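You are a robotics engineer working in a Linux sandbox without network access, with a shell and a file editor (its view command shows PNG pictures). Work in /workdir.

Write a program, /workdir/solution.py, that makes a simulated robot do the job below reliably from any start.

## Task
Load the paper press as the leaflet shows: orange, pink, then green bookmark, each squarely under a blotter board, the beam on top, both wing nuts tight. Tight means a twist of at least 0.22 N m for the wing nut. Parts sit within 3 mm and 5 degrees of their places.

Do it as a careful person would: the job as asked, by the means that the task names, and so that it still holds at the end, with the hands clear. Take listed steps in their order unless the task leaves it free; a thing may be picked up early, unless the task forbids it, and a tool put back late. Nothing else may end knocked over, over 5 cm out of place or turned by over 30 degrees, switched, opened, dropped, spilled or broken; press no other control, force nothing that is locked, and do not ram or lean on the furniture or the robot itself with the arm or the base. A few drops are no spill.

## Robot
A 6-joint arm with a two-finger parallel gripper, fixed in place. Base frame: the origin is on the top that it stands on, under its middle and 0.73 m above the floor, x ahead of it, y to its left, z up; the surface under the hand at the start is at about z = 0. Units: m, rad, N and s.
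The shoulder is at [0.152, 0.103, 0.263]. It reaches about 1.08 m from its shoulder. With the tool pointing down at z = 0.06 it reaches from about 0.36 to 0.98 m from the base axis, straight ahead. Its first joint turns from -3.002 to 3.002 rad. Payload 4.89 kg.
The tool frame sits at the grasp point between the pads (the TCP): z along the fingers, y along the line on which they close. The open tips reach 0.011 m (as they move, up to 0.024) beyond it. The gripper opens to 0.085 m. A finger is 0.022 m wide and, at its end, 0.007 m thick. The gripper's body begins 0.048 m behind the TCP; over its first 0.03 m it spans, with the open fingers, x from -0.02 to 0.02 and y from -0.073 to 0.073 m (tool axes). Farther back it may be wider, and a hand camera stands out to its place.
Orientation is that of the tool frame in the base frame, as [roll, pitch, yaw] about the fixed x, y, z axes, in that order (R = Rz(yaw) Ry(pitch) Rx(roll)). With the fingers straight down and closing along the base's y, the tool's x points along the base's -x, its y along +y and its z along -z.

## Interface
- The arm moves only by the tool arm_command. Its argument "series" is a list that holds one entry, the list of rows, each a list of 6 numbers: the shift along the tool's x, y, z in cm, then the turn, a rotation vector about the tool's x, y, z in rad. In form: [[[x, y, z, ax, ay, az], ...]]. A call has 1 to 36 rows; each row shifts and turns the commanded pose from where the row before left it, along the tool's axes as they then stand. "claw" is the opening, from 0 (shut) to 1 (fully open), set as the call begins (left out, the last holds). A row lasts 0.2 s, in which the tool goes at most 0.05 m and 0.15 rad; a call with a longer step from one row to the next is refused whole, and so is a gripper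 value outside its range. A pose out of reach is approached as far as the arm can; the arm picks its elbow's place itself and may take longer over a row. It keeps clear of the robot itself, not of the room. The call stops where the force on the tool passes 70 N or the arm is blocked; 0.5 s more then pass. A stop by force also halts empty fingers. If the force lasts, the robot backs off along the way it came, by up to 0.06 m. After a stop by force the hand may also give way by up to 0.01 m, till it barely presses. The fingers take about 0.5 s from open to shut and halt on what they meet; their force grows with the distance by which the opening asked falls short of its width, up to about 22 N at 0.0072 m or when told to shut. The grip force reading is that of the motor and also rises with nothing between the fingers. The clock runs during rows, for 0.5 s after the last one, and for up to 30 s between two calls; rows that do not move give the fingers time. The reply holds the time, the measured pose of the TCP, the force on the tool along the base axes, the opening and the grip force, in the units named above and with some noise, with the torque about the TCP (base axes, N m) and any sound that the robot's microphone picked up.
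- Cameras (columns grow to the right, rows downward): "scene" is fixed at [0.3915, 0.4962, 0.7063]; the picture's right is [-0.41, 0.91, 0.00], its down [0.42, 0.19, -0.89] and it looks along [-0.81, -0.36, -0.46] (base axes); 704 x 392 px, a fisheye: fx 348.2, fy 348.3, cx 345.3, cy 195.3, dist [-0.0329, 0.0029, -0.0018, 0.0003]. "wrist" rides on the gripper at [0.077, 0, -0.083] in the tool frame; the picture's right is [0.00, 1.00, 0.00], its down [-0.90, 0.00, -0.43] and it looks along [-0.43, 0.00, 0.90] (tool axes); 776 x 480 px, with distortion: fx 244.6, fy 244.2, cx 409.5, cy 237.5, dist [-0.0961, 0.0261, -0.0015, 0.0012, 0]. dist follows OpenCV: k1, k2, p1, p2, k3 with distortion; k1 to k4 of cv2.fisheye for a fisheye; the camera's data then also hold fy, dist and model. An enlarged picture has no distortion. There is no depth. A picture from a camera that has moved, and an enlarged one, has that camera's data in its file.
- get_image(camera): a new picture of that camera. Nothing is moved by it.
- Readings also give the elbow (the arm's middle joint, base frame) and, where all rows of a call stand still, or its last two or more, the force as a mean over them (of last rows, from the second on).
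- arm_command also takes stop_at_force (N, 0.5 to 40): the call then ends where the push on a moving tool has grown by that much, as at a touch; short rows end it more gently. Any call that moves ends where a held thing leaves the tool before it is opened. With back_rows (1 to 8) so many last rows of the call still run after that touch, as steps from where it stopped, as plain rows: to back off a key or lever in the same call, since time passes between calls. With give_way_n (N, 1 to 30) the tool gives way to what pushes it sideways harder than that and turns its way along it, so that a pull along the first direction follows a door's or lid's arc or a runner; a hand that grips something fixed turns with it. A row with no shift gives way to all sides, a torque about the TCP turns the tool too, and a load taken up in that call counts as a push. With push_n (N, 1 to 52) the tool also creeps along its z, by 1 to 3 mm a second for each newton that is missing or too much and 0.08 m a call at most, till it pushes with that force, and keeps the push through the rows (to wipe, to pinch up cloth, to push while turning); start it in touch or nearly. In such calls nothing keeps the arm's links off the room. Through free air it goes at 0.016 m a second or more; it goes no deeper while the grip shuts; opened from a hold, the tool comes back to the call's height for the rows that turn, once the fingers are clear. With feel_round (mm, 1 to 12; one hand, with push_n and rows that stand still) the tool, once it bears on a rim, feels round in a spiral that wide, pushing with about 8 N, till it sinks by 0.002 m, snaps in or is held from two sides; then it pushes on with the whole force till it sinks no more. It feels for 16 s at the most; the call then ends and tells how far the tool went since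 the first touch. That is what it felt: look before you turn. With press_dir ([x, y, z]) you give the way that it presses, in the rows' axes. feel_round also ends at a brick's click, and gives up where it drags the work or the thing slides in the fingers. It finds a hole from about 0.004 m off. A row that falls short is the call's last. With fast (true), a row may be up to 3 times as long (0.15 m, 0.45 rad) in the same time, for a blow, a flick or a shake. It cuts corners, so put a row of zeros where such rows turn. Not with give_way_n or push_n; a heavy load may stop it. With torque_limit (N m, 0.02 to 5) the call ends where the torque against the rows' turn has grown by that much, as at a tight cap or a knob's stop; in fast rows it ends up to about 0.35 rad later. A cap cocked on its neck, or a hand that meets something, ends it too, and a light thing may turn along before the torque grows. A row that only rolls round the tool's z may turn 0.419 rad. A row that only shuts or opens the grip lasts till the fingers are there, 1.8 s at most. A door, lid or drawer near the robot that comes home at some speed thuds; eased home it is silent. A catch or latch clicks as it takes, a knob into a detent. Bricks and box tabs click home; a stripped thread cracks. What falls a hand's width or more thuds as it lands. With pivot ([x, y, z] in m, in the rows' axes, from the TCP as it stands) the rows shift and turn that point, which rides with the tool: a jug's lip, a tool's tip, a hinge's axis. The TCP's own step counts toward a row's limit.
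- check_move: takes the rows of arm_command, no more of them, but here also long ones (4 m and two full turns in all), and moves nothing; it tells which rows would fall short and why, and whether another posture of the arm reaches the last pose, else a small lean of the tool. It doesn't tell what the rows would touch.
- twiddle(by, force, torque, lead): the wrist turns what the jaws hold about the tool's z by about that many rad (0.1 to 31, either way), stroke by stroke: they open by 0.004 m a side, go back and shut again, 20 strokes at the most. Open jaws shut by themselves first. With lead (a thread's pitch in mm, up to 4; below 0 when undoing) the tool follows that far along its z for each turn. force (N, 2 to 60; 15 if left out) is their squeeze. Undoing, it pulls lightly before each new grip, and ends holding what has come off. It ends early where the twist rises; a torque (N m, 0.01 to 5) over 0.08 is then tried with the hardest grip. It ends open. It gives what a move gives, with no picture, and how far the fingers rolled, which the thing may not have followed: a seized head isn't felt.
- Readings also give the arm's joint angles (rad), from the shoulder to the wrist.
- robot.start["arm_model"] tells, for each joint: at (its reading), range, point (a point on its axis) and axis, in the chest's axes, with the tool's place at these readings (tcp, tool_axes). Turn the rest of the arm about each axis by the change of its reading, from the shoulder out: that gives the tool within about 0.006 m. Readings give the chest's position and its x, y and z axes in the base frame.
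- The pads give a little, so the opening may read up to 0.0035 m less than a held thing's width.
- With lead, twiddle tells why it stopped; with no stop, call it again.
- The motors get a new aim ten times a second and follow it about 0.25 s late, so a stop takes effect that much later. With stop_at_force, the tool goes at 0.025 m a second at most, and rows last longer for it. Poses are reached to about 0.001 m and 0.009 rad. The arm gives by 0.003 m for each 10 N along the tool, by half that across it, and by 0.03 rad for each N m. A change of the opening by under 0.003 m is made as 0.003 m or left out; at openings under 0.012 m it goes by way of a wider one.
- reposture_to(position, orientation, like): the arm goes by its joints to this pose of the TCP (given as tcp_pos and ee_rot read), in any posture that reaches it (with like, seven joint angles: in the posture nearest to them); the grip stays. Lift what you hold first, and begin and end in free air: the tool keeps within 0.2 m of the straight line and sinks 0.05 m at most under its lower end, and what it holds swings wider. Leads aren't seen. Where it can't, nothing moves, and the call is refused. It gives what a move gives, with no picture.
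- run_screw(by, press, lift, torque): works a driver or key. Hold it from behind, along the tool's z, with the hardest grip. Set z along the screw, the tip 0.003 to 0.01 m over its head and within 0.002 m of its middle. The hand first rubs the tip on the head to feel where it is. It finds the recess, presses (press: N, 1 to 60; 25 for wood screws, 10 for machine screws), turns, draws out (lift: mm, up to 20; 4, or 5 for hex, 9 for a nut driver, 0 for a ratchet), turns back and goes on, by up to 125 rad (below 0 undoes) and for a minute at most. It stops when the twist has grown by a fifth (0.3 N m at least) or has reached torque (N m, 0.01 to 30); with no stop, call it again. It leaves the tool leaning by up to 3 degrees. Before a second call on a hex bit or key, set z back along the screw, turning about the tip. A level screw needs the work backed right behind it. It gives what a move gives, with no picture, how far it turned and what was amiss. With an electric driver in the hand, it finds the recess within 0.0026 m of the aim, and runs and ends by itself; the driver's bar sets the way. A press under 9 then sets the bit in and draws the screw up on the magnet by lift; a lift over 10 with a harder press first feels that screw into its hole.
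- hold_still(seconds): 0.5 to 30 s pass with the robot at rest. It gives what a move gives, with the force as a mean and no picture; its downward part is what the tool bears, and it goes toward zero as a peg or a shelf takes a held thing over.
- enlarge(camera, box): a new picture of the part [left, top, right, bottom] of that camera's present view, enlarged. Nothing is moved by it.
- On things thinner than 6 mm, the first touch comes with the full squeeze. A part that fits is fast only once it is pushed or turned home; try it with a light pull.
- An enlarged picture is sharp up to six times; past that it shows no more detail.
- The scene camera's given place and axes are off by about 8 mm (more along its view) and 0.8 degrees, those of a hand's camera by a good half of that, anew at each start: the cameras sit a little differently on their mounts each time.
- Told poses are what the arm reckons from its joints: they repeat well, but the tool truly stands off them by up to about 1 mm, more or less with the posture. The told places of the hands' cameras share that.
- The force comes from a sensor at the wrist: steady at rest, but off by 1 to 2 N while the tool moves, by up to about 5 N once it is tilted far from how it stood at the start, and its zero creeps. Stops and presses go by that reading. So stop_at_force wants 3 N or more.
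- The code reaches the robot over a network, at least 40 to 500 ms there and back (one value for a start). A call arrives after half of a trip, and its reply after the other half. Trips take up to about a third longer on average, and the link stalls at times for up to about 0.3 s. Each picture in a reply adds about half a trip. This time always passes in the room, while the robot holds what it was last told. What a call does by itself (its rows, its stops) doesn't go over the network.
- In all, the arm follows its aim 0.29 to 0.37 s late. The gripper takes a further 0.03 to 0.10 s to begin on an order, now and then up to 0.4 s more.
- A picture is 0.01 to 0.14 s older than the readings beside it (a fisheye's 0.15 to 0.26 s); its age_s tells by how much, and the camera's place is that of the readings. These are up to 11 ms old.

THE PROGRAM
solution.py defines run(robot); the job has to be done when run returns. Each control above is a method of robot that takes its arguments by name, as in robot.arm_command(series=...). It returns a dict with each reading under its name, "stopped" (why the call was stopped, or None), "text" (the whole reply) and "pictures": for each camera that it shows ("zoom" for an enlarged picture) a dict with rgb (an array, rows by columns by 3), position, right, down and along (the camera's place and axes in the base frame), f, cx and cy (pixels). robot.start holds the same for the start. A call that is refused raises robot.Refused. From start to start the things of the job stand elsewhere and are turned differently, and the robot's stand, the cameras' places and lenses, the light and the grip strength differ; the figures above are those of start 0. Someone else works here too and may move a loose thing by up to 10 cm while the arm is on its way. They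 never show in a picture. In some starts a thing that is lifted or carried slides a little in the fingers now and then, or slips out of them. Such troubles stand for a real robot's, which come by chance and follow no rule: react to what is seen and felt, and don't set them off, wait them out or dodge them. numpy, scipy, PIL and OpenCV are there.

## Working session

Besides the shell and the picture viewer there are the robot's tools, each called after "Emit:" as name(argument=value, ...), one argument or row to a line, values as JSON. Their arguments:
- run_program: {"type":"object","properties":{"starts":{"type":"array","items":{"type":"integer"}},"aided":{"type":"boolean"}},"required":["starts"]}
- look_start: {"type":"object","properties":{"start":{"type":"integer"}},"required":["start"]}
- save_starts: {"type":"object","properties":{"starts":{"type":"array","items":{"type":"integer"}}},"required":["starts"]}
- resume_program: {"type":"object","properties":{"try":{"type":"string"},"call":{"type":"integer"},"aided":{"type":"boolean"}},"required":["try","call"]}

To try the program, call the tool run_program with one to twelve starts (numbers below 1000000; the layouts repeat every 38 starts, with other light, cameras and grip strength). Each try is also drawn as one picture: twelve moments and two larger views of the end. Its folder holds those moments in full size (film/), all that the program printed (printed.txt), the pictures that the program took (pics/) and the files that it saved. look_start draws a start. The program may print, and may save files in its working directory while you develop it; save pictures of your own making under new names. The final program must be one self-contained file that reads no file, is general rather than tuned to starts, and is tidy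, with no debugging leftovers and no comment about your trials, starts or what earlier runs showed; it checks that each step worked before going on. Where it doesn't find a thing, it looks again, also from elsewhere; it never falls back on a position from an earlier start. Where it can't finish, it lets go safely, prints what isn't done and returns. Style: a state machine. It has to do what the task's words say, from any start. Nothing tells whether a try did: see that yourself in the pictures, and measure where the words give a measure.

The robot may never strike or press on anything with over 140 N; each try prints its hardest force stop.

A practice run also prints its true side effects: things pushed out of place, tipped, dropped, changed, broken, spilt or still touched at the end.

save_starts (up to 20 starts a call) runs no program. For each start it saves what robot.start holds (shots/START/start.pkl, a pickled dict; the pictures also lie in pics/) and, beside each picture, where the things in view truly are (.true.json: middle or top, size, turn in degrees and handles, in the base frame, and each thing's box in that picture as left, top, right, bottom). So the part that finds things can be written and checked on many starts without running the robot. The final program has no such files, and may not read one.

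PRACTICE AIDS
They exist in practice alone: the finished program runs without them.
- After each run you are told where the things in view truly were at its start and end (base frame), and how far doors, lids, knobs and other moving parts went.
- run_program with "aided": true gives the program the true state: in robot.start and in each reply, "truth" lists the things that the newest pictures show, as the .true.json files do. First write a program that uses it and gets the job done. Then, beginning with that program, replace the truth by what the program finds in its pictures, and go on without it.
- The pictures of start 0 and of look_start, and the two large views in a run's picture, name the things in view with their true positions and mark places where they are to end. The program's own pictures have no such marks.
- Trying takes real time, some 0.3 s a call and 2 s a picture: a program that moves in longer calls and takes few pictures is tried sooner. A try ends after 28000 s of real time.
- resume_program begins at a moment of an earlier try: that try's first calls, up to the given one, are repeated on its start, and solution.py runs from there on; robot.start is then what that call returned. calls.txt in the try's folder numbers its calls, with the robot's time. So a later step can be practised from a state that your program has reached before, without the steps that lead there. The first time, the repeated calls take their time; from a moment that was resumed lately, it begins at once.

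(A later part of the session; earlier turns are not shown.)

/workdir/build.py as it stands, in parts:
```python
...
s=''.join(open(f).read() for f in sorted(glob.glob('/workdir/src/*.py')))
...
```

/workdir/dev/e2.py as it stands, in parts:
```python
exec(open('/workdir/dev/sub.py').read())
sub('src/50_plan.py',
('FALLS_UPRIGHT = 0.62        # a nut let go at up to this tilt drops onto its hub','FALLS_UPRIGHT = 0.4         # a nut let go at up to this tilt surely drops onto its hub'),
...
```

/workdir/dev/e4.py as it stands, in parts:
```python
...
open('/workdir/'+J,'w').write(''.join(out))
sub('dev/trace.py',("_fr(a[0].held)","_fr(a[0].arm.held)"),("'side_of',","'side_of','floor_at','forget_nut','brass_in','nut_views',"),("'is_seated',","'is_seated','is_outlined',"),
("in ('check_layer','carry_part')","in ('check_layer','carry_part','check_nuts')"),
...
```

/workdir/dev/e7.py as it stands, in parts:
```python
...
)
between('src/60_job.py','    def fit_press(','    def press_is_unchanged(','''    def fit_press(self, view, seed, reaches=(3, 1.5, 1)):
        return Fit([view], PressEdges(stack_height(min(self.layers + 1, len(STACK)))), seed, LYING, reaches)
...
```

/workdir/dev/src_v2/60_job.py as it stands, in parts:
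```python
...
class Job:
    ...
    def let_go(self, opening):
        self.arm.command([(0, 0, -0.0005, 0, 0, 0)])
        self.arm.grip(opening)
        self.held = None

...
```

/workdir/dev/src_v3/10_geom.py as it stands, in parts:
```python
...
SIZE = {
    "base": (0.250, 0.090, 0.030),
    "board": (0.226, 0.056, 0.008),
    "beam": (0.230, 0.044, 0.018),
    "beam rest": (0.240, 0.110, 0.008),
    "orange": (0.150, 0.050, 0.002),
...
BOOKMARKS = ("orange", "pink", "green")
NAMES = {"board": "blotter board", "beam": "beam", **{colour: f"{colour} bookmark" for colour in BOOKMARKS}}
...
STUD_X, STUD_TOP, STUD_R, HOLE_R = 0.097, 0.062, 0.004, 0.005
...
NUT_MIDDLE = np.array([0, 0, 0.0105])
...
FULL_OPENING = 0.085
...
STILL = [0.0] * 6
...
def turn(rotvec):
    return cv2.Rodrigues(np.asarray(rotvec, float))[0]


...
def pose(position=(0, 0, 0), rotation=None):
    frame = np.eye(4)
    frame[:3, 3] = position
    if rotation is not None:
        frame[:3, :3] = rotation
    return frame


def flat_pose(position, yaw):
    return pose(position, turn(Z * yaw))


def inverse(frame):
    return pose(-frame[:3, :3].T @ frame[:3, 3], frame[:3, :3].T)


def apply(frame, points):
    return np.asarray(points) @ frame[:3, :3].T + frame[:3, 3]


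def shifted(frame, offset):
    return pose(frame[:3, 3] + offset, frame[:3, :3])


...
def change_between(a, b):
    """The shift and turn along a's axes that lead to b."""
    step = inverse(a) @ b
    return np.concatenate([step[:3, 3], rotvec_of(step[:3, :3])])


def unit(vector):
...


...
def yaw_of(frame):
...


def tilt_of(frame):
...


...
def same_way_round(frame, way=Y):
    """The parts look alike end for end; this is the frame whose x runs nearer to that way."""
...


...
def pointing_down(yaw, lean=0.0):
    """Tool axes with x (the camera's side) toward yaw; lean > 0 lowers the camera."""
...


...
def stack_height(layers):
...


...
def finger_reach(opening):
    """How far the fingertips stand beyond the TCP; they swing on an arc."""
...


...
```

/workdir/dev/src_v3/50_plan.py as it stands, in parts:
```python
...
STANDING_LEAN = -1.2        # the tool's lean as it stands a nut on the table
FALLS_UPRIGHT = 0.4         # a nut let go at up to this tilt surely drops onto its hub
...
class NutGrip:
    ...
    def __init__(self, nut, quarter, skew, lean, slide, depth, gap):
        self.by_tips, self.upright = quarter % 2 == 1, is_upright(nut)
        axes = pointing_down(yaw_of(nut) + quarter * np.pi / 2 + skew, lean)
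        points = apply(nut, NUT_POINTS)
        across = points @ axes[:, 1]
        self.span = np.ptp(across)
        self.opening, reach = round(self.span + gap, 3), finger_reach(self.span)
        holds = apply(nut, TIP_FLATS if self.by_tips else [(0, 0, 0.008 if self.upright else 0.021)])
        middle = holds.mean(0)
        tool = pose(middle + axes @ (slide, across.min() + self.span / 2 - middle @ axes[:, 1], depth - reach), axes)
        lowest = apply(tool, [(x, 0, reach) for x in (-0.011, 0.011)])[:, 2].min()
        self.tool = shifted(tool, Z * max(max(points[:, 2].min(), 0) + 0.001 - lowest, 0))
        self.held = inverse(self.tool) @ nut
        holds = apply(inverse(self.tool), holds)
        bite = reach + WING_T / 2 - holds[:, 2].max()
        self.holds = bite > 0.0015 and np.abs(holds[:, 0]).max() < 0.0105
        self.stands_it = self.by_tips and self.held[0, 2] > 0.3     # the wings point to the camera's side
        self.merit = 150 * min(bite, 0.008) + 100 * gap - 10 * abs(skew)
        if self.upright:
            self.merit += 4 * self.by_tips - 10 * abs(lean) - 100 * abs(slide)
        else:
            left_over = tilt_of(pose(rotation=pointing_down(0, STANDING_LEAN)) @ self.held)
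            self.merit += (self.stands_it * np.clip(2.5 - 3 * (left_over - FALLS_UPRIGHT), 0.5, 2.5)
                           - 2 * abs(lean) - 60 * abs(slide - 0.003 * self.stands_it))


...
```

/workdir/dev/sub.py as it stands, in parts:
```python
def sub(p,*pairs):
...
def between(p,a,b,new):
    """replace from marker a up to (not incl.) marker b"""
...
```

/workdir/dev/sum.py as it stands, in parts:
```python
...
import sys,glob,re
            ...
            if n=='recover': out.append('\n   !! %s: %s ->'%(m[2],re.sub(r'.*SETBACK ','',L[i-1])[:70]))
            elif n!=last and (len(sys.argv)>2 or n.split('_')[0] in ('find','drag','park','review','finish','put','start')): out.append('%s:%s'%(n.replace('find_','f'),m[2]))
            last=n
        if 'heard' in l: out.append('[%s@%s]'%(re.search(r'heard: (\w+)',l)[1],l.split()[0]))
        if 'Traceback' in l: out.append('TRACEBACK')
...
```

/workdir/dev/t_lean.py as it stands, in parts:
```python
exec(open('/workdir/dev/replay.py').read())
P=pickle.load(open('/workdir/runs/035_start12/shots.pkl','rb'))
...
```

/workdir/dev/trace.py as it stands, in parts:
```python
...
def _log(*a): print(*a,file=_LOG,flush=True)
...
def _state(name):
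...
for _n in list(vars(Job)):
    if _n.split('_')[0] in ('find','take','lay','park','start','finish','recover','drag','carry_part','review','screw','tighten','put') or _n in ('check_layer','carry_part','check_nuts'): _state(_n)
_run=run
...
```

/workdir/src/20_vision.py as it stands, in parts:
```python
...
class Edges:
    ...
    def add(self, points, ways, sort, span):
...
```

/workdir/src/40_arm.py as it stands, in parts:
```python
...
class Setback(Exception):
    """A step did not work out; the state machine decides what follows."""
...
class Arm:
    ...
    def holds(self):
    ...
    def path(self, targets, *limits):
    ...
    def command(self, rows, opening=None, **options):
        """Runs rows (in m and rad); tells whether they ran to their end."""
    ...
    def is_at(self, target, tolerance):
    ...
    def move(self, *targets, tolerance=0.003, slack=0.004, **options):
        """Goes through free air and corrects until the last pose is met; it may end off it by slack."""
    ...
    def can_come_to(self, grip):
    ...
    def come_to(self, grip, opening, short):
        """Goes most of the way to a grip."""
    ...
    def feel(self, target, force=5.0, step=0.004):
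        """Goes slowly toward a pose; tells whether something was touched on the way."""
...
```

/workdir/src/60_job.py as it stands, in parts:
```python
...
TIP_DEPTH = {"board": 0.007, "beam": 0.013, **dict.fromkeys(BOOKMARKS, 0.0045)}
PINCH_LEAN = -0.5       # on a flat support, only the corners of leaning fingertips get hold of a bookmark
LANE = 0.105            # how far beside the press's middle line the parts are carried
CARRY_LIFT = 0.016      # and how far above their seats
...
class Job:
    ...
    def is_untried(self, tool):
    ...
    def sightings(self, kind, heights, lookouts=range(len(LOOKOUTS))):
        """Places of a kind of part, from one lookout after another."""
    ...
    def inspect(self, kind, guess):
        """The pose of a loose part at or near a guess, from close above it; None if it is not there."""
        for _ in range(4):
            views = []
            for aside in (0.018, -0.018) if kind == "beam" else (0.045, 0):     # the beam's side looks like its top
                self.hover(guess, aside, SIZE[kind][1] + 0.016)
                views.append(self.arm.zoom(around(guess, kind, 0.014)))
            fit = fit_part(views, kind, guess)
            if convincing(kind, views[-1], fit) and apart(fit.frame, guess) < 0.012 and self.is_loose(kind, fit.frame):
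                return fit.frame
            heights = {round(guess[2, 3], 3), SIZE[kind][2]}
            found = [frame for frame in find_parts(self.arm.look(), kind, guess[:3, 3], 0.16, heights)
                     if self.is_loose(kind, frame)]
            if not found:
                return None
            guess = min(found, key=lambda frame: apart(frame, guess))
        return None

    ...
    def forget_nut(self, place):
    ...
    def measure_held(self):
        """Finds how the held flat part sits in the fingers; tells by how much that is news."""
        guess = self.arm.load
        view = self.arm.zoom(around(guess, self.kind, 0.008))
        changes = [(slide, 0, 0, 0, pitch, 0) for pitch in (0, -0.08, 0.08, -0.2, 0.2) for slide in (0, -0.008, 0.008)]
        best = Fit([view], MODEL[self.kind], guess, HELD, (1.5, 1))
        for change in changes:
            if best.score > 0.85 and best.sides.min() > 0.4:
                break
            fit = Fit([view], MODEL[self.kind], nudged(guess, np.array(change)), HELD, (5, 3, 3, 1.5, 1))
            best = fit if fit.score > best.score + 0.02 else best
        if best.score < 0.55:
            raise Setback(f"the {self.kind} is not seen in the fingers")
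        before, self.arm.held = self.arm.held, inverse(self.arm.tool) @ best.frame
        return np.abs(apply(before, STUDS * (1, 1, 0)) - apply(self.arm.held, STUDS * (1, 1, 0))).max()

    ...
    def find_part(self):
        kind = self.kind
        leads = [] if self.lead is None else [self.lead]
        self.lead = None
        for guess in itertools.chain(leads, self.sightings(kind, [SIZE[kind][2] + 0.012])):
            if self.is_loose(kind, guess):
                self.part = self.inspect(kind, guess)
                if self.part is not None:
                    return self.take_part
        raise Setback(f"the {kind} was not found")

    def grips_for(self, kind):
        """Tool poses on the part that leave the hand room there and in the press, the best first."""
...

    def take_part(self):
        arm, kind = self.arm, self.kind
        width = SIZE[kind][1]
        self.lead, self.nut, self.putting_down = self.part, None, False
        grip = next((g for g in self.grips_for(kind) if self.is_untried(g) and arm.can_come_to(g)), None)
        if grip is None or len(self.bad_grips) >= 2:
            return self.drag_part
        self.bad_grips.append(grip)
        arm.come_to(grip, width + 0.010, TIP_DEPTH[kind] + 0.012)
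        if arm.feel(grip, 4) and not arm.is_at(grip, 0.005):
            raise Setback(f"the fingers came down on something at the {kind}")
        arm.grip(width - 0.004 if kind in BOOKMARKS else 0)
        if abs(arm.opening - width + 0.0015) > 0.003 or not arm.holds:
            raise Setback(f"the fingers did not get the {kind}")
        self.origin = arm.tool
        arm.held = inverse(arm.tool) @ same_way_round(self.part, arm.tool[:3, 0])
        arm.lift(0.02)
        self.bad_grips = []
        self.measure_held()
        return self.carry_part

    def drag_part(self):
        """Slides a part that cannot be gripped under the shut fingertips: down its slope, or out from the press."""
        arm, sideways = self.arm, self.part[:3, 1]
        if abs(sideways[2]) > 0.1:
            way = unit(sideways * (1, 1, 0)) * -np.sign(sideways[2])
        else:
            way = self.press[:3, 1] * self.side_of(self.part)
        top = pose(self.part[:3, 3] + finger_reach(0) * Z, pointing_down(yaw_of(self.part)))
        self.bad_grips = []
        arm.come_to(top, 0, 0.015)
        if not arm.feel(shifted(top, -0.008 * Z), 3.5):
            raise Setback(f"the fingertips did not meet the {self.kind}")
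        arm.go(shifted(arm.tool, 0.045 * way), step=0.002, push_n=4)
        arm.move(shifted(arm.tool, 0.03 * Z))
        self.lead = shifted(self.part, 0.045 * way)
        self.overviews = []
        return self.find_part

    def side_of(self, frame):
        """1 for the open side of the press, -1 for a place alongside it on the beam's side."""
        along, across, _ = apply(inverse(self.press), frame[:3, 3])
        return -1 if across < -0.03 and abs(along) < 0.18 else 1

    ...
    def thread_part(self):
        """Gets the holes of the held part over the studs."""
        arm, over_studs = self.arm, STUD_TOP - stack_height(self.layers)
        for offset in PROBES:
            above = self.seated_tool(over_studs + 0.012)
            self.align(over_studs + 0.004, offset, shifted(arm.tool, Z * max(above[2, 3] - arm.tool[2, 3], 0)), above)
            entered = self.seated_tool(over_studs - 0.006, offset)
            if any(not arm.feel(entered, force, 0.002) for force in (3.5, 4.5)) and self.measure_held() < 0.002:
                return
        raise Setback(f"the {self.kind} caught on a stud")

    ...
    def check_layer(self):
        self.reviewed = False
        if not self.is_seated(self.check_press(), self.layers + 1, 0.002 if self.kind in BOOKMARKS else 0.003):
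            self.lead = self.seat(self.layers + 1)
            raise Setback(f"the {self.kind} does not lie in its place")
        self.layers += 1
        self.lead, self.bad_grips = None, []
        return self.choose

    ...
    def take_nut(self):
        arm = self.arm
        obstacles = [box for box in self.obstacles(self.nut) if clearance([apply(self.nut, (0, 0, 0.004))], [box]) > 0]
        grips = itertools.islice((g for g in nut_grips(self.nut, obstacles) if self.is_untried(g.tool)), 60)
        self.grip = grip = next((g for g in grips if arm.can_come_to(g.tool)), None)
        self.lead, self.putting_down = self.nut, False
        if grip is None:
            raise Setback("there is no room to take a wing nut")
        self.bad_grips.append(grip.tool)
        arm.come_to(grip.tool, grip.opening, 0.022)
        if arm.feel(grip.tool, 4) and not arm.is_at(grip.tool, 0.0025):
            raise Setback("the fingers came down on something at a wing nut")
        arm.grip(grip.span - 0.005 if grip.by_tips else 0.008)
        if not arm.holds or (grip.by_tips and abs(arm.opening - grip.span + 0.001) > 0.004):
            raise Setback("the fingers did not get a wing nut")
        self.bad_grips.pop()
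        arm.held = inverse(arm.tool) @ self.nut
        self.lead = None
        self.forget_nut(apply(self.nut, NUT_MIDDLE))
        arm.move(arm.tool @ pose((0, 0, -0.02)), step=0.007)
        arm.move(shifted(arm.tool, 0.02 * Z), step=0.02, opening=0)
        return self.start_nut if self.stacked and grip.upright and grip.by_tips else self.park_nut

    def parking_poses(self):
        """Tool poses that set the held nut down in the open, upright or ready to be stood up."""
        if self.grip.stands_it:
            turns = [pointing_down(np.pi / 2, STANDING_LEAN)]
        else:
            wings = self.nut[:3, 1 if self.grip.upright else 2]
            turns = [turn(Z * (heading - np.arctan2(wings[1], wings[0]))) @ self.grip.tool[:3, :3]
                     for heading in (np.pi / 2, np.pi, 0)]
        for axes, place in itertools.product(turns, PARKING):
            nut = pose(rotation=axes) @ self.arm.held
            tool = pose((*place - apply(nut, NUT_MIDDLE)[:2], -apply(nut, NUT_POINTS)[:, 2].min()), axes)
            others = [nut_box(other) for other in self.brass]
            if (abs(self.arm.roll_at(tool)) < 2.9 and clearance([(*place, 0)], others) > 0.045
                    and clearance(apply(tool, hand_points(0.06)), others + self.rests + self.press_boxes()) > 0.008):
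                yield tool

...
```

```bash
cd /workdir && cat > dev/e9.py <<'EOF'
import sys; sys.path.insert(0,'/workdir/dev')
from sub import *
between('src/60_job.py','    def take_part(','    def side_of(','''    def take_part(self):
        arm, kind = self.arm, self.kind
        _, width, thickness = SIZE[kind]
        self.lead, self.nut, self.putting_down = self.part, None, False
        off_seat, roll = change_between(self.seat(self.layers + 1), self.part), abs(self.part[2, 1])
        if (kind in BOOKMARKS and abs(off_seat[2]) < 0.004 and tilt_of(self.part) < 0.06
                and np.linalg.norm(off_seat[:2]) < 0.045 and len(self.bad_grips) < 4):
            return self.slide_part
        grips = self.grips_for(kind) if roll < 0.1 + 30 * thickness and len(self.bad_grips) < GRIP_TRIES[kind] else ()
        grip = next((g for g in grips if self.is_untried(g) and arm.can_come_to(g)), None)
        if grip is None:
            self.bad_grips, self.overviews = [], []
            return self.topple_part if roll > 0.1 else self.drag_part
        self.bad_grips.append(grip)
        arm.come_to(grip, width + 0.010, TIP_DEPTH[kind] + 0.012)
        if arm.feel(grip, 4) and not arm.is_at(grip, 0.005):
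            raise Setback(f"the fingers came down on something at the {NAMES[kind]}")
        arm.grip(width - 0.004 if kind in BOOKMARKS else 0)
        if abs(arm.opening - width + 0.0015) > 0.003 or not arm.holds:
            raise Setback(f"the fingers did not get the {NAMES[kind]}")
        self.origin = arm.tool
        arm.held = inverse(arm.tool) @ same_way_round(self.part, arm.tool[:3, 0])
        arm.lift(0.02)
        self.bad_grips = []
        self.measure_held()
        return self.carry_part

    def put_fingertips(self, place, heading, opening):
        """Comes straight down toward a place; tells whether the fingertips met something."""
        tools = [pose(place + finger_reach(opening) * Z, pointing_down(heading + half)) for half in (0, np.pi)]
        tool = next(filter(self.arm.can_come_to, tools), None)
        if tool is None:
            raise Setback(f"the {NAMES[self.kind]} is out of reach")
        self.bad_grips.append(tool)
        self.arm.come_to(tool, opening, max(self.part[2, 3] - place[2], 0) + 0.014)
        return self.arm.feel(tool, 3.5)

    def shove(self, goal, place, opening):
        """Presses the fingertips on a place of the part and slides it to a pose."""
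        arm = self.arm
        if not self.put_fingertips(place - 0.008 * Z, yaw_of(self.part) + np.pi / 2, opening):
            raise Setback(f"the fingertips did not meet the {NAMES[self.kind]}")
        way = arm.path([goal @ inverse(flat_pose(self.part[:3, 3], yaw_of(self.part))) @ arm.tool], 0.002, 0.03)
        arm.command([STILL] * 2 + way + [STILL], push_n=4)
        arm.move(shifted(arm.tool, 0.03 * Z))
        self.lead = goal

    def slide_part(self):
        """Slides a bookmark that lies askew on the stack into its place."""
        seat = same_way_round(self.seat(self.layers + 1), self.part[:3, 0])
        seat[2, 3] = self.part[2, 3]
        self.shove(seat, (seat[:3, 3] + self.part[:3, 3]) / 2, FULL_OPENING)
        return self.check_layer

    def drag_part(self):
        """Draws a part that cannot be gripped where it lies out from the press."""
        middle = self.part[:3, 3]
        self.shove(flat_pose(middle + 0.035 * self.press[:3, 1] * self.side_of(self.part), yaw_of(self.part)), middle, 0)
        self.bad_grips = []
        return self.find_part

    def topple_part(self):
        """Pushes aslant at one end of a leaning part, so that it slides down and lies flat."""
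        arm, part = self.arm, same_way_round(self.part, self.press[:3, 3] - self.part[:3, 3])
        along, downhill = unit(part[:3, 0] * (1, 1, 0)), unit(part[:3, 2] * (1, 1, 0))
        place = apply(part, (-SIZE[self.kind][0] / 2, 0, 0)) - 0.02 * along + 0.006 * downhill
        place[2] = max(place[2] - 0.03, 0.001)
        if self.put_fingertips(place, yaw_of(part) + np.pi / 2, 0):
            arm.move(shifted(arm.tool, 0.002 * Z))
        arm.feel(shifted(arm.tool, 0.012 * along), 6)
        arm.feel(shifted(arm.tool, 0.04 * along + 0.03 * downhill), 6)
        arm.move(shifted(arm.tool, 0.002 * Z - 0.012 * along), shifted(arm.tool, 0.04 * Z - 0.012 * along))
        self.lead = flat_pose((*(part[:3, 3] + 0.04 * along + 0.02 * downhill)[:2], SIZE[self.kind][2]), yaw_of(part))
        self.bad_grips = []
        return self.find_part

''')
sub('src/60_job.py',
('PINCH_LEAN = -0.5 ','GRIP_TRIES = {"board": 3, "beam": 6, **dict.fromkeys(BOOKMARKS, 2)}       # before the part is shifted\nPINCH_LEAN = -0.5 '),
('''        for guess in itertools.chain(leads, self.sightings(kind, [SIZE[kind][2] + 0.012])):''',
'''        heights = [SIZE[kind][2] + 0.012, self.seat(self.layers + 1)[2, 3]]
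        for guess in itertools.chain(leads, self.sightings(kind, heights)):'''),
('''            heights = {round(guess[2, 3], 3), SIZE[kind][2]}
''','''            heights = [SIZE[kind][2] + 0.006, 0.035, 0.06]
'''),
('f"the {kind} was not found"','f"the {NAMES[kind]} was not found"'),
('f"the {self.kind} is not seen','f"the {NAMES[self.kind]} is not seen'),
('f"the {self.kind} caught','f"the {NAMES[self.kind]} caught'),
('f"the {self.kind} does not lie','f"the {NAMES[self.kind]} does not lie'),
)
between('src/60_job.py','        arm.come_to(grip.tool, grip.opening, 0.022)','        for axes, place in itertools.product(turns','''        arm.come_to(grip.tool, grip.opening, 0.022)
        if arm.feel(shifted(grip.tool, -0.003 * Z * grip.grazes), 4) and not arm.is_at(grip.tool, 0.003):
            raise Setback("the fingers came down on something at a wing nut")
        arm.grip(grip.span - 0.005 if grip.by_tips else 0.008)
        if not arm.holds or (grip.by_tips and abs(arm.opening - grip.span + 0.0005) > 0.0025):
            raise Setback("the fingers did not get a wing nut")
        arm.held = inverse(arm.tool) @ self.nut
        self.forget_nut(apply(self.nut, NUT_MIDDLE))
        if arm.feel(arm.tool @ pose((0, 0, -0.02)), 5 + max(arm.force[2], 0), 0.005):
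            arm.let_go(grip.opening)
            raise Setback("a wing nut is caught and cannot be lifted")
        self.bad_grips.pop()
        self.lead = None
        ready = self.stacked and grip.upright and grip.by_tips
        arm.move(shifted(arm.tool, 0.02 * Z), step=0.02, opening=0 if ready else None)
        return self.start_nut if ready else self.park_nut

    def parking_poses(self):
        """Tool poses that set the held nut down in the open, upright or ready to be stood up."""
        if self.grip.stands_it:
            turns = [pointing_down(np.pi / 2, self.grip.parking_lean)]
        else:
            wings = self.nut[:3, 1 if self.grip.upright else 2]
            turns = [turn(Z * (heading - np.arctan2(wings[1], wings[0]))) @ self.grip.tool[:3, :3]
                     for heading in (np.pi / 2, np.pi, 0)]
''')
sub('src/50_plan.py',
('''        self.tool = shifted(tool, Z * max(max(points[:, 2].min(), 0) + 0.001 - lowest, 0))
''','''        floor = max(points[:, 2].min(), 0)
        self.tool = shifted(tool, Z * max(floor + 0.001 - lowest, 0))
        self.grazes = holds[:, 2].min() < floor + 0.005       # then the fingertips feel for the floor
'''),
('''            left_over = tilt_of(pose(rotation=pointing_down(0, STANDING_LEAN)) @ self.held)
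''',''),
('''        self.merit = 150 * min''','''        left_over = tilt_of(pose(rotation=pointing_down(0, STANDING_LEAN)) @ self.held)
        # A nut that lies too far over to be stood up in one go is first laid on its side.
        self.parking_lean = STANDING_LEAN + (np.pi / 2 - left_over) * (left_over > FALLS_UPRIGHT + 0.2)
        self.merit = 150 * min'''),
)
sub('dev/trace.py',("'screw','tighten','put')","'screw','tighten','put','slide','topple')"),("or _n in ('check_layer','carry_part','check_nuts'): _state(_n)","and _n!='put_fingertips' or _n in ('check_layer','carry_part','check_nuts'): _state(_n)"))
sub('dev/sum.py',("'put','start')","'put','start','slide','topple')"),("        if 'heard' in l","        if l.startswith('DROP'): out.append('\\n '+l)\n        if 'heard' in l"))
EOF
python dev/e9.py; cat > dev/x_drop.py <<'EOF'
# dev: skip the nuts, and let each part fall once somewhere between the lane and its seat
PATIENCE=32
_rng=[]; _dropped=set()
_choose=Job.choose
def _choose2(s):
    if s.press is not None and s.stacked: return None
    if s.press is not None and s.layers==0: s.standing=[pose((1,1,0))]*2
    return _choose(s)
_choose2.__name__='choose'; Job.choose=_choose2
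_lay=Job.lay_part
def lay_part(s):
    if not _rng: _rng.append(np.random.default_rng(int(abs(s.arm.first_view.tool[:3,3]).sum()*1e5)))
    r=_rng[0]; arm=s.arm
    if s.layers in _dropped: return _lay(s)
    _dropped.add(s.layers); side=s.side_of(s.part); u=r.uniform(0,.085)*side
    lift=CARRY_LIFT if s.kind in BOOKMARKS else STUD_TOP-stack_height(s.layers)+.012
    off=flat_pose((r.normal(0,.003),u,0),r.normal(0,.05))
    goal=s.seat(s.layers+1,lift)@off@inverse(arm.held)
    arm.move(shifted(arm.tool,Z*(goal[2,3]-arm.tool[2,3])),goal)
    _log('DROP %d %s %.0f'%(s.layers,s.kind,u*1e3))
    arm.grip(arm.opening+.012)
    raise Setback('no drop')
Job.lay_part=lay_part
EOF
python build.py dev/x_drop.py dev/trace.py
```

```text
1903 lines
```

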